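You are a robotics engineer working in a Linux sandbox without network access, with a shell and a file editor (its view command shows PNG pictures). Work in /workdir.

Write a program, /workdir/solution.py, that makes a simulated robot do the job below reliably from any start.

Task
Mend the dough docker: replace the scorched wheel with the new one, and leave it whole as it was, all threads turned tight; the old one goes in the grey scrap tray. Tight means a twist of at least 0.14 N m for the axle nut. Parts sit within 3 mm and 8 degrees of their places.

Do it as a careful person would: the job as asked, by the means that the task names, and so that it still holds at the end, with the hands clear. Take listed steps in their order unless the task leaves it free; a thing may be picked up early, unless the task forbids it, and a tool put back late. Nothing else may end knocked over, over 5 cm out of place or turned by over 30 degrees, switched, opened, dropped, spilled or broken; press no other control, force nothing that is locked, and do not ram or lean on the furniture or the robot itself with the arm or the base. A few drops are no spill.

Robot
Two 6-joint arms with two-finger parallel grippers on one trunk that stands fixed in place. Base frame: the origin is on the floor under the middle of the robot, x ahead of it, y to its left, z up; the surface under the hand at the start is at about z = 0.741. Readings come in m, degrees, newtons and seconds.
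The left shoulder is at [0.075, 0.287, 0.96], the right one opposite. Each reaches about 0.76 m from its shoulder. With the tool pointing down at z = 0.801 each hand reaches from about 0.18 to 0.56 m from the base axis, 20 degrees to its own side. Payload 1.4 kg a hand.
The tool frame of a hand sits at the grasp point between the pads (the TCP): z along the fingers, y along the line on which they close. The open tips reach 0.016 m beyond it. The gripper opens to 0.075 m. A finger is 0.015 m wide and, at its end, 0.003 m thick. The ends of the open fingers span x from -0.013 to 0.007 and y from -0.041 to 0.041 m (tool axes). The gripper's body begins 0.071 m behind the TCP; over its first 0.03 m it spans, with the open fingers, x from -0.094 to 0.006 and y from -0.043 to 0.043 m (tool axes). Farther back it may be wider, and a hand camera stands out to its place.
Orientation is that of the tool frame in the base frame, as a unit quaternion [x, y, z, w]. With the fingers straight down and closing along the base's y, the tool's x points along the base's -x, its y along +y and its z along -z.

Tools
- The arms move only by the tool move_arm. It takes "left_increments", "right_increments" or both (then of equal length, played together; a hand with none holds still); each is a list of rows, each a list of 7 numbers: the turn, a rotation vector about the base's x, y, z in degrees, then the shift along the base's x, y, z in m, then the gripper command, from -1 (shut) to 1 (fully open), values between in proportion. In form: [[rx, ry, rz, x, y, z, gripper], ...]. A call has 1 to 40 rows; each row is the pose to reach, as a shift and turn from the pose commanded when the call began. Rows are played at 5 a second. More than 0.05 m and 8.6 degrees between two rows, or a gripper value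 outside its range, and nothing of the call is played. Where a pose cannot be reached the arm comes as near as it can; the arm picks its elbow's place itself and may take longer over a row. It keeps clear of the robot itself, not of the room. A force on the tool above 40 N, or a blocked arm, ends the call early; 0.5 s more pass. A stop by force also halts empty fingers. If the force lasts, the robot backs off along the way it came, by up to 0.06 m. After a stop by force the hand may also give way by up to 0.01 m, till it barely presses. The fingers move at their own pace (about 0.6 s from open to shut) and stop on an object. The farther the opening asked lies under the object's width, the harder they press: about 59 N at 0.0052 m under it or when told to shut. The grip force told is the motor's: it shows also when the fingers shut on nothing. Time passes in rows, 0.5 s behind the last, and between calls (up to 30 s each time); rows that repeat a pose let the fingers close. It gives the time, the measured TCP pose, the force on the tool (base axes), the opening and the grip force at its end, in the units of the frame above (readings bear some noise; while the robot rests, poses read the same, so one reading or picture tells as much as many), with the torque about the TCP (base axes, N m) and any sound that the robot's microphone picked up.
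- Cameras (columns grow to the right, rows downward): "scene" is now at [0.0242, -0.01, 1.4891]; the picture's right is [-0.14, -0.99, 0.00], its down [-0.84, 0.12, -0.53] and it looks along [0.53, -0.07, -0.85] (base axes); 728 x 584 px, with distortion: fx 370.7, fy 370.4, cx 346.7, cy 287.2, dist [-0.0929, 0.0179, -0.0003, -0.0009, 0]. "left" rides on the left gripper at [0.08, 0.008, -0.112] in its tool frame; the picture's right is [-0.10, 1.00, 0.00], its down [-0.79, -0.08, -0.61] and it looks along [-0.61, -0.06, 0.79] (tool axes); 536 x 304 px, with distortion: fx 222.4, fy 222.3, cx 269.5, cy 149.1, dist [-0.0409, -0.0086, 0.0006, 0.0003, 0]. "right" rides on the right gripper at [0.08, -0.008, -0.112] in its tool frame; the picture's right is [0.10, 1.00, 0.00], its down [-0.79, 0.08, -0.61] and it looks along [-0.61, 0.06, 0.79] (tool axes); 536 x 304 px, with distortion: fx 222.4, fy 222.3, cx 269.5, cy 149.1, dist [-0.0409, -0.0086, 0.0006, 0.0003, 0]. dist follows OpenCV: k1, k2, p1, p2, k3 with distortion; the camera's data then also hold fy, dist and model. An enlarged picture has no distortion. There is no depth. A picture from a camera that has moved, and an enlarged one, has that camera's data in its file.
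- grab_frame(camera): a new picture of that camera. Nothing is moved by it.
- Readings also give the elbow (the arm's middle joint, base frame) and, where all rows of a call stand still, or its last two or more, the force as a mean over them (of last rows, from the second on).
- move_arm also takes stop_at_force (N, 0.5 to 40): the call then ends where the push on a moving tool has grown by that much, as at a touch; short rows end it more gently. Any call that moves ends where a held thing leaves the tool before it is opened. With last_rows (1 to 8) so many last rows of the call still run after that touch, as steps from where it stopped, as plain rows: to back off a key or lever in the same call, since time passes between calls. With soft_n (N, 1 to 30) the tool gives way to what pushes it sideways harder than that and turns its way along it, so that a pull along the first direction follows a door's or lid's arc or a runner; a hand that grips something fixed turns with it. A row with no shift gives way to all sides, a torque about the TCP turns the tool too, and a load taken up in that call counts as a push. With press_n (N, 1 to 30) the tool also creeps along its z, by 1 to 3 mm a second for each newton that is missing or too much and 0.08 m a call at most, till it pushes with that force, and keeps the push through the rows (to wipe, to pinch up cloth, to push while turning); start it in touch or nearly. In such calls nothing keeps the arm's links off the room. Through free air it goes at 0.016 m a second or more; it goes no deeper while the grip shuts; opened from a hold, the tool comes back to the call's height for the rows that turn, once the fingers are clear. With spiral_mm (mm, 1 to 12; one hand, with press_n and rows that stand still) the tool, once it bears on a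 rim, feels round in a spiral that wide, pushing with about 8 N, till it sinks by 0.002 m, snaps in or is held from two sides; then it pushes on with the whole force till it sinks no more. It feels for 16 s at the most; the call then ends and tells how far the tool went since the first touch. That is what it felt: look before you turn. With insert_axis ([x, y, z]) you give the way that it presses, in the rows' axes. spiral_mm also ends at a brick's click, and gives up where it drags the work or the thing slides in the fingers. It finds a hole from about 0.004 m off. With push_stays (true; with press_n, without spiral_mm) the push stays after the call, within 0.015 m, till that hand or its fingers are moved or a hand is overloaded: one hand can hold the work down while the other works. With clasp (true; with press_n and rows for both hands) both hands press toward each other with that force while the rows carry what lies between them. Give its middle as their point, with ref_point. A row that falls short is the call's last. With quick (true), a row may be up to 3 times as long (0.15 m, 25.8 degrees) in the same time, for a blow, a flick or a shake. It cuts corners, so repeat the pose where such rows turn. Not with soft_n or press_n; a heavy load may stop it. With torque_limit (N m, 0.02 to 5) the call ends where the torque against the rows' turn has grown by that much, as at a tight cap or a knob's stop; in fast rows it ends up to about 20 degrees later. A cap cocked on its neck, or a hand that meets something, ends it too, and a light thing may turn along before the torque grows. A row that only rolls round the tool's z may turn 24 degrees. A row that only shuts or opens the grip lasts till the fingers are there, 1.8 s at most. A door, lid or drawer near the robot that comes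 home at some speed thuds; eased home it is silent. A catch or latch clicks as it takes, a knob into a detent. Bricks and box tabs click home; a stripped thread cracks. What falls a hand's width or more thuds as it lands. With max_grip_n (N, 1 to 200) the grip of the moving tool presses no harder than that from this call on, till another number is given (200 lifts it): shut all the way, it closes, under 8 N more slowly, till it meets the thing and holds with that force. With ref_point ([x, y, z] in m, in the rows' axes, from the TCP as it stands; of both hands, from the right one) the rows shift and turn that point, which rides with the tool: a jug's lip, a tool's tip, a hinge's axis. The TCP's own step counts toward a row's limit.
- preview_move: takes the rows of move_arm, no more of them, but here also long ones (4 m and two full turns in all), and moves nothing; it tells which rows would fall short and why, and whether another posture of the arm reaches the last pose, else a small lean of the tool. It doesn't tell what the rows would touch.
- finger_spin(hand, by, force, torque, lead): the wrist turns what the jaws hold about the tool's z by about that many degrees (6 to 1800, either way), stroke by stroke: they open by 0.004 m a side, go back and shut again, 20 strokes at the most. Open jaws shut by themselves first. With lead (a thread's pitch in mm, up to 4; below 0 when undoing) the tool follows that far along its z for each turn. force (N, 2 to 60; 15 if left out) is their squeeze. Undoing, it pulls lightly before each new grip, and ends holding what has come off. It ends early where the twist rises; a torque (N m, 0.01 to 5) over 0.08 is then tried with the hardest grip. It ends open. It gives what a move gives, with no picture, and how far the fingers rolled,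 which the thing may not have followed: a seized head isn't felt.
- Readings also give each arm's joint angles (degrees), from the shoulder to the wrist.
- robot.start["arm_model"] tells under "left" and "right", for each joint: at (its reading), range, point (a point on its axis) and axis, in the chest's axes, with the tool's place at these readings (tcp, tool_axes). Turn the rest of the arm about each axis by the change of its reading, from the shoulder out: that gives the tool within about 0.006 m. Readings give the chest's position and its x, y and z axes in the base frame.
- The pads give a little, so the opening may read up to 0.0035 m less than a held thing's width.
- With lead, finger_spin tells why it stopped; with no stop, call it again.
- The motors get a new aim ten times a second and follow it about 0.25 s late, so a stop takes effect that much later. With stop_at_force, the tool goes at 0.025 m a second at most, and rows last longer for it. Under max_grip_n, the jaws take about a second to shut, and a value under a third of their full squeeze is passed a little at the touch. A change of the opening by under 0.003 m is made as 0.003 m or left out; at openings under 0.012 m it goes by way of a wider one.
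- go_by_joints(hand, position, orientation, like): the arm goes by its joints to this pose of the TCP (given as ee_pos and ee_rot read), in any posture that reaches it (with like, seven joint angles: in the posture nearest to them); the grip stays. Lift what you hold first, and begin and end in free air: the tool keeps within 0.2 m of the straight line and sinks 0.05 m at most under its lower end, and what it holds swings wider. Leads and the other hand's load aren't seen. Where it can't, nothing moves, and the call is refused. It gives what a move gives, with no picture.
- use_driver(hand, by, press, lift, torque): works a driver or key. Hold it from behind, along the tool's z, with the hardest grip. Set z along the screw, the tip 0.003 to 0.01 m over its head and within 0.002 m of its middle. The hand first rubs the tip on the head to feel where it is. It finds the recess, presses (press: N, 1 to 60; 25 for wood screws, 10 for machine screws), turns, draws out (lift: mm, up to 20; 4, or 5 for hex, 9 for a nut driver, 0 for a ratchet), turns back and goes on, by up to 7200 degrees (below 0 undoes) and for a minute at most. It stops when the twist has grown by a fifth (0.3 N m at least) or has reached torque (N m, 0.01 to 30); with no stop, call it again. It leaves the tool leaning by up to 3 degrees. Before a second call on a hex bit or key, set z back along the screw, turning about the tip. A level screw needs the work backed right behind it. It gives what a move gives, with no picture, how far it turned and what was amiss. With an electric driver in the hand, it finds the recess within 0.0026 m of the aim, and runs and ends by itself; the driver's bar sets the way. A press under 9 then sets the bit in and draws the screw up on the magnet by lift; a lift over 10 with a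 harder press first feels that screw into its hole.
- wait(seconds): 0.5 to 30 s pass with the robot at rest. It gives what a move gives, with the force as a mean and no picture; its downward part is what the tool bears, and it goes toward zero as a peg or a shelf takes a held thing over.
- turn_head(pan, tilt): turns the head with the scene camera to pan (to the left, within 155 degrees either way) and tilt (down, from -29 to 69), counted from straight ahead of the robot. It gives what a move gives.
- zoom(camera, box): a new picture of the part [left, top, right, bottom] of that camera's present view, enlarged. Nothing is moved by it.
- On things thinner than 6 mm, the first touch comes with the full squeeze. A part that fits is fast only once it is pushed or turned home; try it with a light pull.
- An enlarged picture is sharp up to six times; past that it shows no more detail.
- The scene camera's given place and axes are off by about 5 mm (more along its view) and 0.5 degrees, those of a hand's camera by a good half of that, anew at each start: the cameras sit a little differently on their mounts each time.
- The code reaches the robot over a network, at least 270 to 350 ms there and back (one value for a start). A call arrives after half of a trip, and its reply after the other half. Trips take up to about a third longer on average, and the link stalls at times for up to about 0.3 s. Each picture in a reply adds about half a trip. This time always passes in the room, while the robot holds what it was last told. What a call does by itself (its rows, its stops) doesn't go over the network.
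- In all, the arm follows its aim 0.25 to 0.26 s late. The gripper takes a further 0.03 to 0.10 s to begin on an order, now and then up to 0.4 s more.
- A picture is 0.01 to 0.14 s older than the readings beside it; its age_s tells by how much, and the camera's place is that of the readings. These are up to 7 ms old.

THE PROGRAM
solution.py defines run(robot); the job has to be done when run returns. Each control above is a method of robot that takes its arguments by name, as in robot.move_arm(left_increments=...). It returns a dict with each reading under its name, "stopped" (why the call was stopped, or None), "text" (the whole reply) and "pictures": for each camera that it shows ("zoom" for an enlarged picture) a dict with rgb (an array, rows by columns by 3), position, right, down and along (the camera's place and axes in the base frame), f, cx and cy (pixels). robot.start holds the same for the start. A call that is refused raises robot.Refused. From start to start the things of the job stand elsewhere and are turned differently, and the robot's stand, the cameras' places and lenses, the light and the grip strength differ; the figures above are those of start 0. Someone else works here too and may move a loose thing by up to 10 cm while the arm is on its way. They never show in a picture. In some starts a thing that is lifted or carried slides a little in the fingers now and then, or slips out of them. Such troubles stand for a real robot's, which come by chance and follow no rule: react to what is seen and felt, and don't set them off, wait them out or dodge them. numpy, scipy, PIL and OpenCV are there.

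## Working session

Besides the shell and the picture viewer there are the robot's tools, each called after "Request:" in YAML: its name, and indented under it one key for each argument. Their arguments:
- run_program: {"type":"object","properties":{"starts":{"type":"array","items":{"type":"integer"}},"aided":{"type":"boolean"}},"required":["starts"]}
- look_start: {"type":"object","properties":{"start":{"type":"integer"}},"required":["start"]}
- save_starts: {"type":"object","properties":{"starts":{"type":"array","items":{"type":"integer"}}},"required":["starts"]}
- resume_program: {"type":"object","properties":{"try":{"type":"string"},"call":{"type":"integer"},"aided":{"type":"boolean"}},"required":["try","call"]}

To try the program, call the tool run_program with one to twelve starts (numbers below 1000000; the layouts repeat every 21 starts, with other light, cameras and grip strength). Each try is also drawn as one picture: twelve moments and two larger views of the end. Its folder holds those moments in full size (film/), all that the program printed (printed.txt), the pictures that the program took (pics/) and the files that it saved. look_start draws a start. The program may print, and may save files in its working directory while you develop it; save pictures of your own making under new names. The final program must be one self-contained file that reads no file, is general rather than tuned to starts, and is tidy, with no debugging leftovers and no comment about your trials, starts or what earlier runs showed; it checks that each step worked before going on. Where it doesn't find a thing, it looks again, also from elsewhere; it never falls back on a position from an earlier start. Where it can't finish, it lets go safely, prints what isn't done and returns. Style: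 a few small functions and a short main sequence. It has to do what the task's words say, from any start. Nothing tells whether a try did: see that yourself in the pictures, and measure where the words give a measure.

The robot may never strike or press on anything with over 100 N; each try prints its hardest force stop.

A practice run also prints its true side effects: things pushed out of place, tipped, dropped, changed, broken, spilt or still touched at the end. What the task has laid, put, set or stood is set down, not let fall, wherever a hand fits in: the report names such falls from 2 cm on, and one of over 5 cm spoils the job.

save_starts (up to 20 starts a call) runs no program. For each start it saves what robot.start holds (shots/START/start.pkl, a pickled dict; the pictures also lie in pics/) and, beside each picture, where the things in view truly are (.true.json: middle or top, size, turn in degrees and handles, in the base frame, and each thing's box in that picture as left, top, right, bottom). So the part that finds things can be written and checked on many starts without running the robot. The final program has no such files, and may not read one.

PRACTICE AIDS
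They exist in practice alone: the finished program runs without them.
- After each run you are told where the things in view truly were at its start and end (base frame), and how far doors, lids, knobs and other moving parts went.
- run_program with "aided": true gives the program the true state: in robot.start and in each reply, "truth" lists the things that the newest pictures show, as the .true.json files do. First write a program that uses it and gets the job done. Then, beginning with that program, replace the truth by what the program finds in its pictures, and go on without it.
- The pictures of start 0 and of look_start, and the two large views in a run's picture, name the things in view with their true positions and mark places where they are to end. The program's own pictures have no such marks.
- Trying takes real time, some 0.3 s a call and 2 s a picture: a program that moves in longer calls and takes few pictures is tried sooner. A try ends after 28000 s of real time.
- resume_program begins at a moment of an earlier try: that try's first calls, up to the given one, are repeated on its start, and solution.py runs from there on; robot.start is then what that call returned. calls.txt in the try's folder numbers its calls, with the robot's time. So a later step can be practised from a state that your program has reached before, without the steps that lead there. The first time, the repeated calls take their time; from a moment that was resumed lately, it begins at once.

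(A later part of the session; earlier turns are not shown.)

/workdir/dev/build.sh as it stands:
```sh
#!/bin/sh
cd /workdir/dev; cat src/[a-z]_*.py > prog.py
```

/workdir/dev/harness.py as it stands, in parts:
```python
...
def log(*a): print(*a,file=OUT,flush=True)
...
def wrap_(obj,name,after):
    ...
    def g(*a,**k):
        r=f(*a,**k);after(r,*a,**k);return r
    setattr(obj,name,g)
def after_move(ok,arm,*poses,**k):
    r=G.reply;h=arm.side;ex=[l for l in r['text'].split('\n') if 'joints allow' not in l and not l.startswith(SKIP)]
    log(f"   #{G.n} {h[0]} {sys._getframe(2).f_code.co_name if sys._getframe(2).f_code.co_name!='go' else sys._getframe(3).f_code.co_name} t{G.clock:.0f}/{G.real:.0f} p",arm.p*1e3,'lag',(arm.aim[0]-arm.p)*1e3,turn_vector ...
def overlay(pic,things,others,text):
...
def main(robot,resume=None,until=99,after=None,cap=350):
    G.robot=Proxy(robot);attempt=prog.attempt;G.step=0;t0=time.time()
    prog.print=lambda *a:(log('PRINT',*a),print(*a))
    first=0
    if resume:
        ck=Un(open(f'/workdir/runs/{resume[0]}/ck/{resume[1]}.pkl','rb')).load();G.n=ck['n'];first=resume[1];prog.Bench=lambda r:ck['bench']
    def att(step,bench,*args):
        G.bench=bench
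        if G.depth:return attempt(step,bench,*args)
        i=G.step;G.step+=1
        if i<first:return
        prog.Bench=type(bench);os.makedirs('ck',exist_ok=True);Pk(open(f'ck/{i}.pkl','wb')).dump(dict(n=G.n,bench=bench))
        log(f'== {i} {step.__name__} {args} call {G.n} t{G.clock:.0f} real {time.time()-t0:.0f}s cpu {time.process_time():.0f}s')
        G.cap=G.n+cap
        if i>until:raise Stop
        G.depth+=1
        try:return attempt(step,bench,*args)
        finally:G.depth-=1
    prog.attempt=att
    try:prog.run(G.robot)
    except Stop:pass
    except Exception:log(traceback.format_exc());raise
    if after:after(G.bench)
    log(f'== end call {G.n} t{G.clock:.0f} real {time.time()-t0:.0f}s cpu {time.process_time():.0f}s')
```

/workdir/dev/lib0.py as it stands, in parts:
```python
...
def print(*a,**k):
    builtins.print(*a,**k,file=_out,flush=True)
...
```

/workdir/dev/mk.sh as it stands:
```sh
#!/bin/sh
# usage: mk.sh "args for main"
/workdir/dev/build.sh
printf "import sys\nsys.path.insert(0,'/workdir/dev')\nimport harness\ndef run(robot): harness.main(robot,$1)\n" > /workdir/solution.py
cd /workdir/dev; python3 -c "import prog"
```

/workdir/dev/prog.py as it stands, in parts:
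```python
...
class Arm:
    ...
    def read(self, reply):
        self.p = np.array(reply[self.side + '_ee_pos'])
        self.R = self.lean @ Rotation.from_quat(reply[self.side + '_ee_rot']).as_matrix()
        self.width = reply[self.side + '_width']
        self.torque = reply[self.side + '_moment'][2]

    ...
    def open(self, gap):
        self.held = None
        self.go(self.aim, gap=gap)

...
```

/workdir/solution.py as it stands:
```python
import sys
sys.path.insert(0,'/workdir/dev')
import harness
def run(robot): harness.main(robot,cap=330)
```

```bash
cd /workdir/dev && cat src/e_work.py
```

```text
# ---------------------------------------------------------------- moving parts about

def carry_pose(arm, p, heading, pitch):
    """Pose of the tool that has the part in its fingers at p; upright at the pitch that it was taken with."""
    taken = tool_axes(heading, arm.pitch)
    R = tool_axes(heading, pitch) @ taken.T @ righting(taken @ arm.held.R[:, 2]) @ taken
    return p - R @ arm.held.p, R


def holder(bench):
    """The arm that has a part in its fingers, if any."""
    for arm in bench.arms:
        if arm.held and not arm.grips(arm.held.kind):
            arm.open(OPEN)
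    return next((arm for arm in bench.arms if arm.held), None)


def grasp(arm, part, heading, pitch):
    if not arm.settle(*hand_pose(part.kind, part.p, heading, pitch)):
        raise Snag(f'the fingers did not get round the {part.kind}')
    arm.hold(part)
    arm.held, arm.pitch = arm.held.moved(arm.held.p * [0, -1, 0]), pitch
    arm.shut()
    if not arm.grips(part.kind):
        arm.open(HOLDS[part.kind].gap)
        raise Snag(f'the fingers missed the {part.kind}')


def see_loose(bench, arm, name, part, reach):
    """Measure where a loose part lies; None if it is not about there."""
    pic = arm.look(part.p, .03 + reach)
    fit, part = locate(pic, [part], reach, [bench.axle, *bench.stack(), *arm.fingers()])
    if fit > SEEN and looks_like(pic, part, name):
        bench.loose[name] = arm.level(pic, part)
        return bench.loose[name]
    return None


def take_up(bench, name, kind, arms, pitches, least):
    """Take a part off the table; whether one of the arms can get at it with one of the pitches."""
    for _ in range(6):
        if name not in bench.loose:
            find_part(bench, name, kind)
        part = bench.loose[name]
        way = bench.way_to_take(name, part, arms, pitches, least)
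        if not way:
            return False
        travel(bench, way.arm, hand_pose(kind, *way[1:]), .04, HOLDS[kind].gap)
        seen = see_loose(bench, way.arm, name, part, .035)
        if not seen:
            del bench.loose[name]
        elif norm(seen.p - part.p) < .005:
            way.arm.table = seen.p[2] - HOLDS[kind].base * MM
            grasp(way.arm, seen, way.heading, way.pitch)
            del bench.loose[name]
            rise(bench, way.arm, seen.p[2] + .04, step=.008)
            return True
    raise Snag(f'the {name} could not be taken up')


def set_down(bench, name, way, gap):
    """Lower the part in the hand until it rests, let go, and look where it lies."""
    arm = way.arm
    see_held(arm)
    p, R = carry_pose(arm, way.p + (arm.table - bench.table) * UP, way.heading, way.pitch)
    if not arm.settle(p + .006 * UP, R) and arm.p[2] > p[2] + .012 or arm.lower(p - .02 * UP, R):
        raise Snag(f'the {name} did not come to rest where it should')
    bench.loose[name] = part = Thing(arm.held.kind, arm.in_hand()[0].p)
    arm.open(gap)
    rise(bench, arm, p[2] + .04, step=.008)
    if not see_loose(bench, arm, name, part, .015):
        del bench.loose[name]


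def park(bench, name, near, also=None):
    """Put the part in the hand on a spot of the table that is seen to be bare."""
    arm = holder(bench)
    for _ in range(4):
        way = bench.way_to_park(arm, arm.held.kind, near, also)
        if not way:
            break
        travel(bench, arm, carry_pose(*way), .07)
        patch = at_height(way.p, 0) + grid(*[np.linspace(-.03, .03, 13)] * 2, arm.table)
        taken = roughness(arm.look(way.p, .05), patch) > 1.5
        if taken.sum() < 6:
            return set_down(bench, name, way, HOLDS[arm.held.kind].gap)
        bench.clutter = np.vstack([bench.clutter, patch[taken]])
    raise Snag(f'no free spot was found for the {name}')


def fetch(bench, name, kind, arm, pitch):
    """Have an arm hold a part with this pitch, by way of the table if it is held or can be reached only otherwise."""
    def handy(way):
        return bench.way_to_take(name, Thing(kind, way.p), [arm], [pitch])

    for _ in range(5):
        if holder(bench) is arm and arm.pitch == pitch:
            return
        if holder(bench):
            park(bench, name, arm.shoulder * [1, .3, 0] + [.32, 0, 0], handy)
        elif not (take_up(bench, name, kind, [arm], [pitch], ROOMY)
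                  or take_up(bench, name, kind, bench.arms, PITCHES, CRAMPED)):
            break
    raise Snag(f'the {name} cannot be reached')


def in_tray(bench, part):
    return (abs((part.p - bench.tray.p) @ bench.tray.R)[:2] < [.066, .046]).all()


def scrap(bench):
    """Lay the scorched wheel in the scrap tray."""
    for _ in range(5):
        arm, pitches = holder(bench), (0, 15, PITCH, 38, 46, 50, 54)
        way = arm and bench.way_into_tray([arm], [pitch for pitch in pitches if min(pitch, PITCH) == arm.pitch], ROOMY)
        way = way or bench.way_into_tray(bench.arms, pitches, CRAMPED)
        if not way:
            raise Snag('the scrap tray is out of reach')
        fetch(bench, SCRAP, 'wheel', way.arm, min(way.pitch, PITCH))
        travel(bench, way.arm, carry_pose(*way), .05)
        if see_tray(bench, way.arm):
            set_down(bench, SCRAP, way, .06)
            if SCRAP not in bench.loose or in_tray(bench, bench.loose[SCRAP]):
                return
    raise Snag('the scorched wheel is not in the tray')


# ---------------------------------------------------------------- the parts on the axle

def name_at(level):
    return f'{kind_at(level)} {level // 2 + 1}'


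def hover_over_axle(bench, kind):
    """Open fingers above the axle; their heading."""
    heading = bench.arm.heading(bench.axle.p)
    travel(bench, bench.arm, hand_pose(kind, bench.axle.p, heading, PITCH), .025, HOLDS[kind].gap)
    return heading


def lift_of_level(bench, level):
    """Look whether the part of the top level is on the axle; how far above its seat, or None."""
    hover_over_axle(bench, kind_at(level))
    bench.count = level
    pic = see_axle(bench, [on_axle(bench.axle, level)])
    return lift_over(bench, pic, on_axle(bench.axle, level))


def take_off(bench, level, name):
    """Draw the top part off the axle and, unless it is scrap, put it by."""
    arm = bench.arm
    if not holder(bench):
        lift = lift_of_level(bench, level)
        if lift is None:
            return find_part(bench, name, kind_at(level))
        grasp(arm, on_axle(bench.axle, level).moved(lift * UP), arm.heading(bench.axle.p), PITCH)
    rise(bench, arm, bench.cruise, step=.006)
    if name != SCRAP:
        park(bench, name, bench.axle.p)
    else:
        see_held(arm)


def slide_on(bench, seat):
    """Bring the hole of the part in the hand over the axle and lower it to a seat (a function of the axle)."""
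    arm, kind = bench.arm, bench.arm.held.kind
    heading, over = arm.heading(bench.axle.p), (HOLDS[kind].base + 14) * MM
    travel(bench, arm, carry_pose(arm, bench.axle.p, heading, PITCH), over)
    for _ in range(5):
        see_held(arm)
        see_axle(bench)
        part, = arm.in_hand()
        if norm((part.p - bench.axle.p)[:2]) < .002 and part.R[2, 2] > np.cos(np.radians(2)):
            break
        arm.settle(*carry_pose(arm, bench.axle.p + over * UP, heading, PITCH))
    p, R = carry_pose(arm, at_height(bench.axle.p, seat(bench.axle).p[2]), heading, PITCH)
    for radius in (0, .002, .003, .004):
        if radius:
            arm.go(*((arm.aim[0] + radius * turn(UP * a)[0], arm.aim[1]) for a in range(0, 361, 40)), arm.aim)
        arm.lower(p - .004 * UP, R)
        if arm.p[2] < p[2] + .003:
            return
    rise(bench, arm, bench.cruise, step=.006)
    raise Snag(f'the {kind} caught on the axle')


def put_on(bench, level, name):
    """Put a part on the axle and see that it sits on the one below."""
    arm, kind = bench.arm, kind_at(level)
    lift = None if holder(bench) or name in bench.loose else lift_of_level(bench, level)
    if lift is None or lift > .002:
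        if lift is None:
            fetch(bench, name, kind, arm, PITCH)
        else:
            grasp(arm, on_axle(bench.axle, level).moved(lift * UP), arm.heading(bench.axle.p), PITCH)
            rise(bench, arm, bench.cruise, step=.006)
        slide_on(bench, lambda axle: on_axle(axle, level))
        arm.open(HOLDS[kind].gap)
        rise(bench, arm, bench.cruise)
        lift = lift_of_level(bench, level)
    if lift is None or lift > .002:
        raise Snag(f'the {name} is not on its seat')
    bench.count = level + 1


# ---------------------------------------------------------------- the nut

def grip_nut(bench, direction, steps, squeeze=SQUEEZE):
    """Grip the nut ready to turn it a quarter about the axle (direction 1 undoes); the poses of that turn."""
    arm, nut = bench.arm, bench.stack()[0]
    first, *headings = arm.heading(nut.p) + direction * np.linspace(-45, 45, steps + 1)
    arm.go(hand_pose('nut', nut.p, first, PITCH), gap=HOLDS['nut'].gap)
    arm.trim()
    arm.shut(squeeze)
    if not arm.grips('nut'):
        arm.open(HOLDS['nut'].gap)
        raise Snag('the fingers missed the nut')
    press = .003 if direction < 0 and bench.nut > NUT_FREE - .002 else .001
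    return [hand_pose('nut', nut.p - press * UP, heading, PITCH) for heading in headings]


def spin_nut(bench, direction, quarters, **options):
    """Turn the nut by quarters until it resists, and measure how high it is; the twist read after each free quarter."""
    arm, nut, twists = bench.arm, bench.stack()[0], []
    for _ in range(quarters):
        free = arm.move(*grip_nut(bench, direction, 12), **options)
        twist = arm.torque
        arm.open(HOLDS['nut'].gap)
        if not free:
            break
        twists.append(twist)
    arm.go(hand_pose('nut', nut.p, arm.heading(nut.p), PITCH))
    if see_nut(bench) is None:
        raise Snag('the nut is not to be seen on the axle')
    return twists


def fingers_round_nut(bench):
    """Bring the open fingers round the nut; whether it is on the axle."""
    heading = hover_over_axle(bench, 'nut')
    if see_nut(bench) is None:
        return False
    hover_over_axle(bench, 'nut')
    if not bench.arm.settle(*hand_pose('nut', bench.stack()[0].p, heading, PITCH)):
        raise Snag('the fingers did not get round the nut')
    return True


def unscrew(bench):
    """Turn the nut until it has risen off its thread, and take hold of it."""
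    for _ in range(12):
        before = bench.nut
        spin_nut(bench, 1, 4 if before < NUT_FREE - MM else 2)
        if NUT_FREE - MM < bench.nut < before + .3 * MM:
            grasp(bench.arm, bench.stack()[0], bench.arm.heading(bench.axle.p), PITCH)
            bench.nut = None
            return
    raise Snag('the nut does not come loose')


def take_nut_off(bench):
    if not holder(bench):
        if not fingers_round_nut(bench):
            return find_part(bench, NUT, 'nut')
        unscrew(bench)
    rise(bench, bench.arm, bench.cruise, step=.005)
    park(bench, NUT, bench.axle.p)


def screw_down(bench):
    """Turn the nut down until it bears on the top wheel; the twist that is read while it runs free."""
    idle, stalls = [], 0
    while stalls < 3:
        before = bench.nut
        twists = spin_nut(bench, -1, 4, torque_limit=TIGHT)
        idle += twists
        if bench.nut < NUT_TIGHT + .4 * MM:
            return np.median(idle or [.1])
        stalls += bench.nut > before - .5 * MM
    unscrew(bench)
    rise(bench, bench.arm, bench.cruise, step=.005)
    raise Snag('the nut did not take the thread')


def tighten(bench, idle):
    """Turn the nut on in small steps until the twist is surely more than is asked."""
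    arm = bench.arm
    for squeeze in (SQUEEZE, SQUEEZE, 1.5 * SQUEEZE, 2 * SQUEEZE):
        over = 0
        for pose in grip_nut(bench, -1, 30, squeeze):
            arm.go(pose)
            over += arm.torque - idle > 2.2 * TIGHT
            if over == 2:
                break
        arm.open(HOLDS['nut'].gap)
        if over == 2:
            return
    raise Snag('the nut does not get tight')


def put_nut_on(bench):
    arm = bench.arm
    if holder(bench) or NUT in bench.loose or not fingers_round_nut(bench):
        fetch(bench, NUT, 'nut', arm, PITCH)
        slide_on(bench, lambda axle: nut_on(axle, NUT_FREE))
        arm.open(HOLDS['nut'].gap)
        bench.nut = NUT_FREE
        spin_nut(bench, -1, 0)
    tighten(bench, screw_down(bench))
    spin_nut(bench, -1, 0)
    if abs(bench.nut - NUT_TIGHT) > MM:
        raise Snag('the nut is not down on the wheels')


# ---------------------------------------------------------------- the job

def attempt(step, bench, *args):
    """Do a step; each begins with what it finds, so after a snag it is simply begun again."""
    for tries_left in reversed(range(5)):
        try:
            return step(bench, *args)
        except Snag as snag:
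            if not tries_left:
                raise
            print(f'Trying again: {snag}.')


def mend(bench):
    attempt(survey, bench)
    levels = range(bench.scorched, LEVELS)
    attempt(take_nut_off, bench)
    for level in reversed(levels):
        attempt(take_off, bench, level, SCRAP if level == bench.scorched else name_at(level))
    attempt(scrap, bench)
    for level in levels:
        attempt(put_on, bench, level, NEW if level == bench.scorched else name_at(level))
    attempt(put_nut_on, bench)


def run(robot):
    bench = Bench(robot)
    try:
        mend(bench)
        print('The docker is mended.')
    except Snag as snag:
        print(f'Not done: {snag}.')
    for arm in bench.arms:
        step_aside(bench, arm)
```

```bash
cd /workdir/dev && cat src/a_vision.py; cat ed.py; cat kv.py; cat mont.py; ls ../runs | tail -20; nproc
```

```text
"""Mend the dough docker: strip its axle down to the scorched wheel, put that in the scrap tray,
build the stack up again on the new wheel and tighten the nut.

Things are found by fitting their outlines to the edges in pictures: roughly with the scene
camera, then closely with a hand camera just before they are touched.
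"""
from collections import namedtuple

import cv2
import numpy as np
from scipy.spatial import cKDTree
from scipy.spatial.transform import Rotation

MM = 1e-3
UP = np.array([0., 0., 1.])
EYE = np.eye(3)
norm = np.linalg.norm


class Snag(Exception):
    """A step did not work out."""


# ---------------------------------------------------------------- geometry

def unit(v):
    return v / norm(v, axis=-1, keepdims=True)


def turn(vector):
    """Rotation matrix of a rotation vector in degrees."""
    return Rotation.from_rotvec(np.radians(vector)).as_matrix()


def turn_vector(R):
    return np.degrees(Rotation.from_matrix(R).as_rotvec())


def righting(axis):
    """The shortest turn that sets an axis upright."""
    return Rotation.align_vectors([UP], [axis])[0].as_matrix()


def bearing(v):
    return np.degrees(np.arctan2(v[1], v[0]))


def wrap(angle, period):
    return (angle + period / 2) % period - period / 2


def at_height(p, z):
    return np.array([p[0], p[1], z])


def best(entries):
    return max(entries, key=lambda entry: entry[0])


def grid(xs, ys, z):
    x, y = np.meshgrid(xs, ys, indexing='ij')
    return np.dstack([x, y, np.full(x.shape, z)])


# ---------------------------------------------------------------- shapes, in mm about each thing's origin

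def rectangle(x0, x1, y, z, corner):
    return [line for side in (-y, y) for line in [[(x0 + corner, side, z), (x1 - corner, side, z)]]] + \
           [[(x, corner - y, z), (x, y - corner, z)] for x in (x0, x1)]


# size: radius of a ball that holds it; fold: its symmetry about z; tubes: solid (inner r, outer r, z, z);
# rings: edges (r, z, depth of lobes); cones: (end, end, r, r); lines: straight edges.
Shape = namedtuple('Shape', 'size fold tubes rings cones lines', defaults=((), (), (), ()))
SPIKES = [((18 * np.cos(a), 18 * np.sin(a), z), (26.8 * np.cos(a), 26.8 * np.sin(a), z), 2.6, 1.2)
          for a in np.arange(12) * np.pi / 6 for z in (-3, 3)]
SHAPES = {
    'wheel': Shape(28, 12, [(6, 17.8, -6, 6)], [(17.66, 6, 0), (17.66, -6, 0), (7, 6, 0), (6, 5, 0)],
                   [((0, 0, -6), (0, 0, 6), 17.8, 17.8)] + SPIKES),
    'spacer': Shape(14, 0, [(6, 12.3, -6, 6)], [(12.16, 6, 0), (12.16, -6, 0), (7, 6, 0), (6, 5, 0)],
                    [((0, 0, -6), (0, 0, 6), 12.3, 12.3)]),
    'nut': Shape(18, 10, [(4.5, 14.5, -2.8, 9), (4.5, 8, -8.4, -2.8)],
                 [(5.4, 9, 0), (14.96, 9, .64), (14.96, -2.8, .64), (8, -8.4, 0)],
                 [((0, 0, -2.8), (0, 0, 9), 15.44, 15.44), ((0, 0, -8.4), (0, 0, -2.8), 8, 8)]),
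    'axle': Shape(90, 12, [(-1, 5.3, -150, -13.7), (-1, 3.9, -13.7, 0)], [(3.07, 0, 0), (5.14, -13.7, 0)],
                  [((0, 0, -150), (0, 0, -15), 5.34, 5.34), ((0, 0, -13), (0, 0, -1.5), 3.9, 3.9)]),
    'finger': Shape(45, 0, lines=[[(-21, 0, -4), (-16.9, 0, 3.8), (-5.6, 0, 16), (6, 0, 16), (6, 2.7, 16),
                                   (5.7, 7.3, -9)]]),
    'tray': Shape(95, 2, lines=[line for inset, z in ((1.5, 29), (3.5, 29), (5.5, 1), (7.5, 4))
                                for line in rectangle(inset - 75, 75 - inset, 55 - inset, z, 12)]),
    'jig': Shape(200, 1, cones=[((92, 0, 91), (194, 0, 91), 12.3, 12.3)], lines=rectangle(-48, 199, 39, 11, 4)),
}


def inside(kind, x, y, z):
    """Which of the points lie within a shape."""
    if kind == 'finger':
        back = 16 - z
        return ((y > .3) & (y < 2.4 + .18 * back + .5 * np.maximum(back - 26, 0)) & (back > .3)
                & (x < 5.7) & (x > -5.3 - np.minimum(.92 * back, 4.6 + .55 * back)))
    if kind == 'tray':
        return (abs(np.maximum(abs(x) - 73.2, abs(y) - 53.2) + .15 * (30 - z)) < 1.2) & (abs(z - 15) < 14.5)
    r = np.hypot(x, y)
    hit = np.zeros(r.shape, bool)
    for inner, outer, low, high in SHAPES[kind].tubes:
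        hit |= (r > inner + .2) & (r < outer - .3) & (z > low + .2) & (z < high - .2)
    if kind == 'wheel':
        a = wrap(np.arctan2(y, x), np.pi / 6)
        out = r * np.cos(a)
        hit |= (out > 17) & (out < 26.6) & (np.hypot(r * np.sin(a), abs(z) - 3) < 2.35 - .16 * (out - 18))
    return hit


def line_points(a, b, spacing):
    count = max(2, int(norm(b - a) / spacing))
    return a + (np.arange(count)[:, None] + .5) / count * (b - a), np.tile(b - a, (count, 1))


def ring_points(r, z, lobes):
    a = np.linspace(0, 2 * np.pi, int(r * 5), endpoint=False)[:, None]
    out, round_ = np.hstack([np.cos(a), np.sin(a), 0 * a]), np.hstack([-np.sin(a), np.cos(a), 0 * a])
    radius = r + lobes * np.cos(10 * a)
    return out * radius + z * UP, round_ * radius - out * 10 * lobes * np.sin(10 * a)


def cone_points(a, b, ra, rb, eye):
    """The two flanks of a cone as seen from the eye."""
    a, b = np.array(a, float), np.array(b, float)
    axis = unit(b - a)
    along = (eye - a) @ axis
    across = eye - a - along * axis
    c = (ra + along * (rb - ra) / norm(b - a)) / norm(across)
    if abs(c) > .9:
        return []
    front, side = c * unit(across), np.sqrt(1 - c * c) * np.cross(axis, unit(across))
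    return [line_points(a + ra * u, b + rb * u, 1.3) for u in (front - side, front + side)]


class Thing(namedtuple('Thing', 'kind p R', defaults=(EYE,))):
    """A shape at position p with axes R."""

    def moved(self, shift=0, by=EYE, about=0):
        return Thing(self.kind, about + by @ (self.p - about) + shift, by @ self.R)

    def spun(self, angle):
        return Thing(self.kind, self.p, self.R @ turn(UP * angle))

    def outline(self, eye):
        """Points on its edges and their directions."""
        shape = SHAPES[self.kind]
        pieces = [ring_points(*ring) for ring in shape.rings]
        for cone in shape.cones:
            pieces += cone_points(*cone, (eye - self.p) @ self.R / MM)
        for line in map(np.array, shape.lines):
            pieces += [line_points(a, b, shape.size / 70) for a, b in zip(line, line[1:])]
        points, directions = map(np.vstack, zip(*pieces))
        return self.p + points * MM @ self.R.T, unit(directions) @ self.R.T

    def hides(self, points, eye):
        """Which of the points it hides from the eye."""
        size = SHAPES[self.kind].size
        start, ray = (points - self.p) @ self.R / MM, unit(eye - points) @ self.R
        nearest = -(start * ray).sum(1)
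        hit = (norm(start + nearest[:, None] * ray, axis=1) < size) & (nearest > -size)
        t = np.linspace(np.maximum(.7, nearest[hit] - size), np.maximum(1., nearest[hit] + size), 16 + size)
        hit[hit] = inside(self.kind, *np.moveaxis(start[hit] + t[..., None] * ray[hit], -1, 0)).any(0)
        return hit


# ---------------------------------------------------------------- fitting shapes to pictures

def project(pic, points):
    d = points - pic['position']
    depth = np.maximum(d @ pic['along'], 1e-3)
    return np.stack([pic['f'] * (d @ pic['right']) / depth + pic['cx'],
                     pic['f'] * (d @ pic['down']) / depth + pic['cy']], -1)


def in_view(pic, points, margin=3):
    uv = project(pic, points)
    return ((uv > margin) & (uv < np.array(pic['rgb'].shape[1::-1]) - 1 - margin)).all(-1)


def pixels_per_mm(pic, p):
    return pic['f'] * MM / max(.01, (p - pic['position']) @ pic['along'])


def zoom_box(pic, points):
    """The part of a camera's view that holds the points."""
    uv, size = project(pic, points), np.array(pic['rgb'].shape[1::-1])
    low = np.clip(uv.min(0), 0, size - 40)
    return [int(v) for v in (*low, *np.clip(uv.max(0), low + 40, size))]


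def sample(image, uv):
    uv = uv.astype(np.float32)
    return cv2.remap(image, uv[..., 0], uv[..., 1], cv2.INTER_LINEAR)


def edges(pic, blur):
    """Squared colour gradient at each pixel: its doubled direction (two values) and its strength."""
    blur = round(max(.8, float(blur)), 1)
    if ('edges', blur) not in pic:
        image = cv2.GaussianBlur(np.sqrt(pic['rgb'].astype(np.float32) + 4), (0, 0), blur)
        gx, gy = (cv2.Sobel(image, -1, dx, 1 - dx) * (blur / 8) for dx in (1, 0))
        xx, yy, xy = (gx * gx).sum(2), (gy * gy).sum(2), (gx * gy).sum(2)
        pic['edges', blur] = np.dstack([xx - yy, 2 * xy, xx + yy])
    return pic['edges', blur]


def visible_outline(pic, things, others=()):
    """Points on the edges that show, their directions, and which of the things each belongs to."""
    outlines = [thing.outline(pic['position']) for thing in things]
    points, directions = map(np.vstack, zip(*outlines))
    owners = np.repeat(range(len(things)), [len(own) for own, _ in outlines])
    shown = in_view(pic, points)
    for thing in (*things, *others):
        shown[shown] = ~thing.hides(points[shown], pic['position'])
    return points[shown], directions[shown], owners[shown]


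def normals(pic, points, directions):
    """Pixels of outline points, the outline's normals there, and these with their angle doubled."""
    uv = project(pic, points)
    ny, nx = (unit(project(pic, points + 1e-4 * directions) - uv) * [1, -1]).T
    return uv, np.c_[nx, ny], np.c_[nx * nx - ny * ny, 2 * nx * ny]


def agreement(field, cells, doubled, n):
    """How well an outline's directions agree with those of a padded field, for each shift by up to n cells."""
    (left, top), (right, bottom) = cells.min(0), cells.max(0) + 1
    template = np.zeros((bottom - top, right - left, 2), np.float32)
    np.add.at(template, (cells[:, 1] - top, cells[:, 0] - left), doubled)
    return cv2.matchTemplate(field[top:bottom + 2 * n, left:right + 2 * n], template, cv2.TM_CCORR)


def search(pic, things, reach, depths=(0,), phases=(0,), others=(), coarse=.6):
    """Slide the things over the picture together, each spun as suits it; the best agreement (up to 1) and where."""
    middle = things[0].p
    view, scale = unit(middle - pic['position']), pixels_per_mm(pic, middle)
    step = round(max(1, scale * coarse), 1)
    if ('slide', step) not in pic:
        field = edges(pic, scale * coarse * .75)
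        field = field[..., :2] / (field[..., 2:] + np.float32(.12 ** 2))
        pic['slide', step] = cv2.resize(field, None, fx=1 / step, fy=1 / step, interpolation=cv2.INTER_AREA)
    n = int(reach / MM * scale / step)
    field = np.pad(pic['slide', step], ((n, n + 2), (n, n + 2), (0, 0)))
    scores = np.zeros((len(things), len(phases), len(depths), 2 * n + 1, 2 * n + 1), np.float32)
    for a, phase in enumerate(phases):
        points, directions, owners = visible_outline(pic, [thing.spun(phase) for thing in things], others)
        for b, depth in enumerate(depths):
            shown = in_view(pic, points + view * depth)
            uv, _, doubled = normals(pic, points + view * depth, directions)
            cells = np.round((uv + .5) / step - .5).astype(int)
            for owner in set(owners[shown]):
                own = shown & (owners == owner)
                scores[owner, a, b] = agreement(field, cells[own], doubled[own], n) / max(60, len(points))
    total = scores.max(1).sum(0)
    b, j, i = np.unravel_index(total.argmax(), total.shape)
    slide = ((i - n) * pic['right'] + (j - n) * pic['down']) * step
    shift = view * depths[b] + slide * MM / pixels_per_mm(pic, middle + view * depths[b])
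    return total.max(), [thing.spun(phases[a]).moved(shift) for thing, a in zip(things, scores[:, :, b, j, i].argmax(1))]


def nearest_edges(pic, uv, normal, doubled, width):
    """How far along each normal the nearest edge lies (pixels), and how sure that is."""
    offsets = np.arange(-max(2, width), max(2, width) + .01, .5)
    field = sample(edges(pic, width * .3), uv[:, None] + normal[:, None] * offsets[:, None])
    strength = np.sqrt(np.maximum((field[..., :2] * doubled[:, None]).sum(2), 0))
    before, here, after = strength[:, :-2], strength[:, 1:-1], strength[:, 2:]
    sure = ((here >= before) & (here > after)) * here / (here + .15) * np.exp(-(offsets[1:-1] / offsets[0]) ** 2)
    exact = offsets[1:-1] + .25 * ((before - after) / np.minimum(before - 2 * here + after, -1e-9)).clip(-1, 1)
    best = np.arange(len(uv)), sure.argmax(1)
    return exact[best], sure[best]


def refine(pic, things, others=(), doubt=(10, 10, 10, 4, 30)):
    """Snap the outline to the edges, within the doubt of x, y, z, tilt and spin; the share that fits, and the things."""
    prior = np.diag(np.repeat(doubt, [1, 1, 1, 2, len(things)]) ** -2.)
    gone = np.zeros(len(prior))
    for width in np.array([1.8, 1.2, .8, .5]) * pixels_per_mm(pic, things[0].p):
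        for _ in range(8):
            _, middle, axes = things[0]
            points, directions, owners = visible_outline(pic, things, others)
            if len(points) < 20:
                return 0, things
            uv, normal, doubled = normals(pic, points, directions)
            offset, sure = nearest_edges(pic, uv, normal, doubled, width)
            moves = [*(EYE * MM), *(np.radians(np.cross(axis, points - middle)) for axis in axes.T)]
            J = np.stack([((project(pic, points + move / 100) - uv) * normal).sum(1) * 100 for move in moves], 1)
            J = np.c_[J[:, :5], J[:, 5:] * np.eye(len(things))[owners]]
            noise, x = max(.5, .25 * width), np.zeros(len(prior))
            for _ in range(4):
                weight = sure / (1 + ((offset - J @ x) / noise) ** 2) ** 1.5 / (2 * noise) ** 2
                x = np.linalg.solve(prior + J.T @ (J * weight[:, None]), J.T @ (weight * offset) - prior @ gone)
            gone += x
            things = [thing.spun(spin).moved(x[:3] * MM, turn(axes[:, :2] @ x[3:5]), middle)
                      for thing, spin in zip(things, x[5:])]
            if abs(J @ x).mean() < .02 * width:
                break
    return np.mean((sure > .25) & (abs(offset - J @ x) < max(.8, 1.3 * noise))), things


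def phases_of(kind, step=3):
    """Turns about its axis at which to try a shape."""
    fold = SHAPES[kind].fold
    return np.arange(0, 360 / fold, step) if fold else (0,)


def colour(pic, thing, radius, z, others=()):
    """Log of the median colour on a circle (mm) about the thing's axis, taken at the spikes' angles."""
    a = np.arange(12) * np.pi / 6
    points = thing.p + np.vstack([np.c_[r * np.cos(a), r * np.sin(a), 0 * a + z]
                                  for r in (radius - 1, radius, radius + 1)]) * MM @ thing.R.T
    for other in others:
        points = points[~other.hides(points, pic['position'])]
    points = points[in_view(pic, points)]
    if not len(points):
        return np.full(3, np.nan)
    return np.log(np.median(sample(pic['rgb'], project(pic, points)[None])[0], 0) + 4.)


def sweep(pic, kind, z, others=()):
    """Everything at height z that looks like the shape: (agreement, thing), the best first."""
    spacing, coarse = (.09, 2.5) if kind == 'tray' else (.06, .6)
    found = []
    for seed in grid(np.arange(.2, .81, spacing), np.arange(-.48, .55, spacing), z).reshape(-1, 3):
        thing = Thing(kind, seed)
        for reach, least, cover in ((spacing * .6, .2, ()), (.008, .25, others)):
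            if not in_view(pic, thing.p, SHAPES[kind].size * pixels_per_mm(pic, thing.p) / 2):
                break
            score, (thing,) = search(pic, [thing], reach, phases=phases_of(kind, 6), others=cover, coarse=coarse)
            ray = thing.p - pic['position']
            thing = thing.moved(ray * (z - thing.p[2]) / ray[2])
            if score < least:
                break
        else:
            found.append((score, thing))
    return sorted(found, key=lambda entry: -entry[0])
def sub(f,*pairs):
    f='/workdir/dev/src/'+f;s=open(f).read()
    for a,b in pairs:
        assert s.count(a)==1,(f,s.count(a),a[:70])
        s=s.replace(a,b)
    open(f,'w').write(s)
def cut(f,a,b,new):
    f='/workdir/dev/src/'+f;s=open(f).read();i=s.index(a);j=s.index(b,i+1) if b else len(s);open(f,'w').write(s[:i]+new+s[j:])
"""load kept pictures; big overlays"""
import sys,pickle,cv2,numpy as np
sys.path.insert(0,'/workdir/dev')
from prog import *
from mont import mont
np.set_printoptions(precision=1,suppress=True,linewidth=250,floatmode='fixed')
def load(run,n):
    d=pickle.load(open(f'/workdir/runs/{run}/kept/{int(n):04d}.pkl','rb'));d['rgb']=cv2.imread(f'/workdir/runs/{run}/kept/{int(n):04d}.png')[:,:,::-1].copy()
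    for t in d['notes']:
        for k in('start','end','others'):t[k]=[Thing(*x) for x in t[k]]
    if d['notes']:d.update(d['notes'][0]['cam'])
    return d
def big(pic,things,others=(),W=780,dots=True,pad=12):
    P,*_=visible_outline(pic,things,others);uv=project(pic,P);lo=np.maximum(uv.min(0)-pad,0).astype(int);hi=(uv.max(0)+pad).astype(int)
    im=pic['rgb'][lo[1]:hi[1],lo[0]:hi[0],::-1];s=W/max(im.shape[:2]);im=cv2.resize(im,None,fx=s,fy=s,interpolation=cv2.INTER_CUBIC)
    if dots:
        for u in (uv-lo+.5)*s-.5:cv2.circle(im,tuple(int(x*16) for x in u),14,(0,255,0),-1,cv2.LINE_AA,4)
    return np.pad(im,((0,W-im.shape[0]),(0,W-im.shape[1]),(0,0)))
if __name__=='__main__':
    ims=[]
    for n in sys.argv[2:]:
        n,*k=n.split(':');p=load(sys.argv[1],n);t=p['notes'][int(k[0]) if k else 0];p.update(t['cam']);ims+=[big(p,t['end'],t['others'])]
        if len(sys.argv)==3:ims+=[big(p,t['end'],t['others'],dots=False)]
    mont(ims,min(len(ims),3),780 if len(ims)<3 else 520)
import sys,cv2,numpy as np
def mont(ims,cols,w,out='/tmp/m.png',labels=None):
    ims=[cv2.resize(i,(w,int(i.shape[0]*w/i.shape[1])),interpolation=cv2.INTER_AREA) for i in ims]
    if labels:
        for i,l in zip(ims,labels): cv2.putText(i,str(l),(4,14),0,0.45,(0,255,255),1,cv2.LINE_AA)
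    rows=[]
    for k in range(0,len(ims),cols):
        r=ims[k:k+cols];h=max(i.shape[0] for i in r)
        r=[np.pad(i,((0,h-i.shape[0]),(0,0),(0,0))) for i in r]+[np.zeros((h,w,3),np.uint8)]*(cols-len(r))
        rows.append(np.hstack(r))
    cv2.imwrite(out,np.vstack(rows))
if __name__=='__main__':
    f=sys.argv[3:]
    mont([cv2.imread(x) for x in f],int(sys.argv[1]),int(sys.argv[2]),labels=[x.split('/')[-1][:-4] for x in f])
014_start1
014_start2
014_start4
015_start2
016_start2
017_start2
018_start0
018_start4
019_start10
019_start11
019_start14
019_start15
019_start16
019_start17
019_start19
019_start5
019_start6
019_start7
019_start8
019_start9
2
```

```bash
cd /workdir/dev && python3 - <<'E'
s=open('harness.py').read()
s=s.replace("""        r=f(*a,**k);after(r,*a,**k);return r
""","""        r=f(*a,**k)
        try:after(r,*a,**k)
        except Exception:log('HOOK',traceback.format_exc()[-300:])
        return r
""")
s=s.replace("""def after_move(ok,arm,*poses,**k):
""","""def after_move(ok,arm,*poses,**k):
    if not poses:return
""")
s=s.replace("except Exception:log(traceback.format_exc());raise","except Exception as e:log(traceback.format_exc());print('CRASH',repr(e))")
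open('harness.py','w').write(s)
E
./mk.sh "until=0"; rm -rf ../runs/019_*; df -h /workdir | tail -1
```

```text
/dev/vda        252G  1.8G   80G   3% /
```

Request:
run_program:
  starts: [10]
  aided: true

```text
start 10: the program ran to its end; ended at 51 s after 19 calls; force stops 0; side effects: none; picture: runs/020_start10/film.png
truly, at the start (base frame, m): spiked wheel middle [0.468, 0.119, 0.763], turned -86.0 degrees; spacer middle [0.468, 0.119, 0.775], turned -86.0 degrees; spiked wheel middle [0.468, 0.119, 0.787], turned -86.0 degrees; spacer middle [0.468, 0.119, 0.799], turned -86.0 degrees; spiked wheel middle [0.468, 0.119, 0.811], turned -86.0 degrees; spacer middle [0.468, 0.119, 0.823], turned -86.0 degrees; new wheel middle [0.586, 0.137, 0.743], turned 51.0 degrees; spacer middle [0.468, 0.119, 0.847], turned -86.0 degrees; spiked wheel middle [0.468, 0.119, 0.859], turned -86.0 degrees; spacer middle [0.468, 0.119, 0.871], turned -86.0 degrees; spiked wheel middle [0.468, 0.119, 0.883], turned -86.0 degrees; axle nut middle [0.468, 0.119, 0.901], turned -115.0 degrees; scorched wheel middle [0.468, 0.119, 0.835], turned -86.0 degrees; grey scrap tray top [0.62, -0.191, 0.741], turned -72.0 degrees; scrap tray middle [0.62, -0.191, 0.752], turned -72.0 degrees; docker frame middle [0.475, 0.029, 0.827], turned -86.0 degrees
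truly, at the end (base frame, m): spiked wheel middle [0.468, 0.119, 0.763], turned -86.0 degrees; spiked wheel middle [0.468, 0.119, 0.787], turned -86.0 degrees; spiked wheel middle [0.468, 0.119, 0.811], turned -86.0 degrees; new wheel middle [0.586, 0.137, 0.743], turned 51.0 degrees; spacer middle [0.468, 0.119, 0.847], turned -86.0 degrees; spiked wheel middle [0.468, 0.119, 0.859], turned -86.0 degrees; spacer middle [0.468, 0.119, 0.871], turned -86.0 degrees; spiked wheel middle [0.468, 0.119, 0.883], turned -86.0 degrees; axle nut middle [0.468, 0.119, 0.901], turned -115.0 degrees; scorched wheel middle [0.468, 0.119, 0.835], turned -86.0 degrees; grey scrap tray top [0.62, -0.191, 0.741], turned -72.0 degrees; docker frame middle [0.475, 0.029, 0.827], turned -86.0 degrees; docker leaflet middle [0.752, 0.161, 0.87], turned -88.0 degrees; scrap tray middle [0.62, -0.191, 0.752], turned -72.0 degrees
```

```bash
cd /workdir/runs/020_start10 && cut -c1-220 out.txt; cat printed.txt
```

```text
== 0 survey () call 0 t0 real 0s cpu 0s
   #1 l calibrate t1/1 p [ 279.2  183.8 1026.5] lag [-0.1 -0.1  0.0] [0.0 0.0 0.0] h0 F [-0.1 -0.1 -0.6] Mz 0.00 w 74.9  
  *2 calibrate finger score 0.94 fit 0.92 p [ 273.9  220.0 1029.5] tilt [ 0.1 -0.5] yaw -180
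   #3 r calibrate t2/1 p [ 397.8 -300.6  883.4] lag [0.0 0.2 0.0] [ 0.0 -0.0  0.1] h-0 F [-0.2  0.0 -0.1] Mz 0.02 w 74.9  
  *4 calibrate finger score 0.94 fit 0.87 p [ 394.1 -267.4  891.8] tilt [0.0 0.5] yaw 180
   #5 l step_aside t6/2 p [267.5 479.5 999.6] lag [2.5 0.5 0.4] [-0.0 -0.2 -0.2] h40 F [-2.4 -2.8 -1.8] Mz -0.02 w 74.9  
   #6 r rise t7/1 p [ 397.5 -301.3  949.5] lag [0.3 0.9 4.0] [-0.0 -0.3  0.2] h-0 F [-0.9  0.5 -0.8] Mz -0.01 w 74.9  
   #7 r step_aside t9/1 p [ 271.3 -481.1  997.3] lag [-1.3  1.1  2.7] [-0.2 -0.5  0.3] h-40 F [-1.0  1.1 -2.6] Mz -0.04 w 74.9  
  *12 find_docker wheel score 0.44 fit 0.65 p [471.6 121.9 879.7] tilt [-0.2  0.2] yaw 5
  *13 find_tray tray score 0.93 fit 0.52 p [ 628.1 -186.6  735.4] tilt [-0.4  0.1] yaw 108
  *14 find_part wheel score 0.57 fit 0.64 p [591.1 140.1 740.1] tilt [-0.1 -0.0] yaw 22
      looks new wheel True face [84.0 69.0 65.0] rel -0.80 -0.83 -0.84
   way way_to_take nut ('left', '[471.5 121.9 897.3]', 'swing 0', 30, '[25.0 30.0]')
   #16 l travel t48/2 p [464.4 127.7 947.4] lag [ 1.9 -3.5 -0.2] [-0.2 -0.3 -0.5] h-23 F [-3.7  2.2 -0.9] Mz 0.03 w 47.9  
   #17 l travel t49/1 p [466.0 127.2 941.7] lag [ 0.3 -3.0 -2.6] [ 0.1  0.0 -0.4] h-23 F [ 1.6 -1.3  0.4] Mz 0.02 w 47.9  
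  *18 see_axle nut score 0.54 fit 0.59 p [468.9 113.5 906.9] tilt [-0.7  1.4] yaw 28
  *19 see_axle wheel score 0.48 fit 0.71 p [470.0 112.4 888.0] tilt [-1.4  2.1] yaw 33
      lean [2.1 1.4 0.0] p [468.7 114.3 887.4]
== 1 take_nut_off () call 19 t49 real 68s cpu 32s
== end call 19 t49 real 68s cpu 32s
```

```bash
cd /workdir/dev && ./mk.sh "cap=330"
```

```text
(no output)
```

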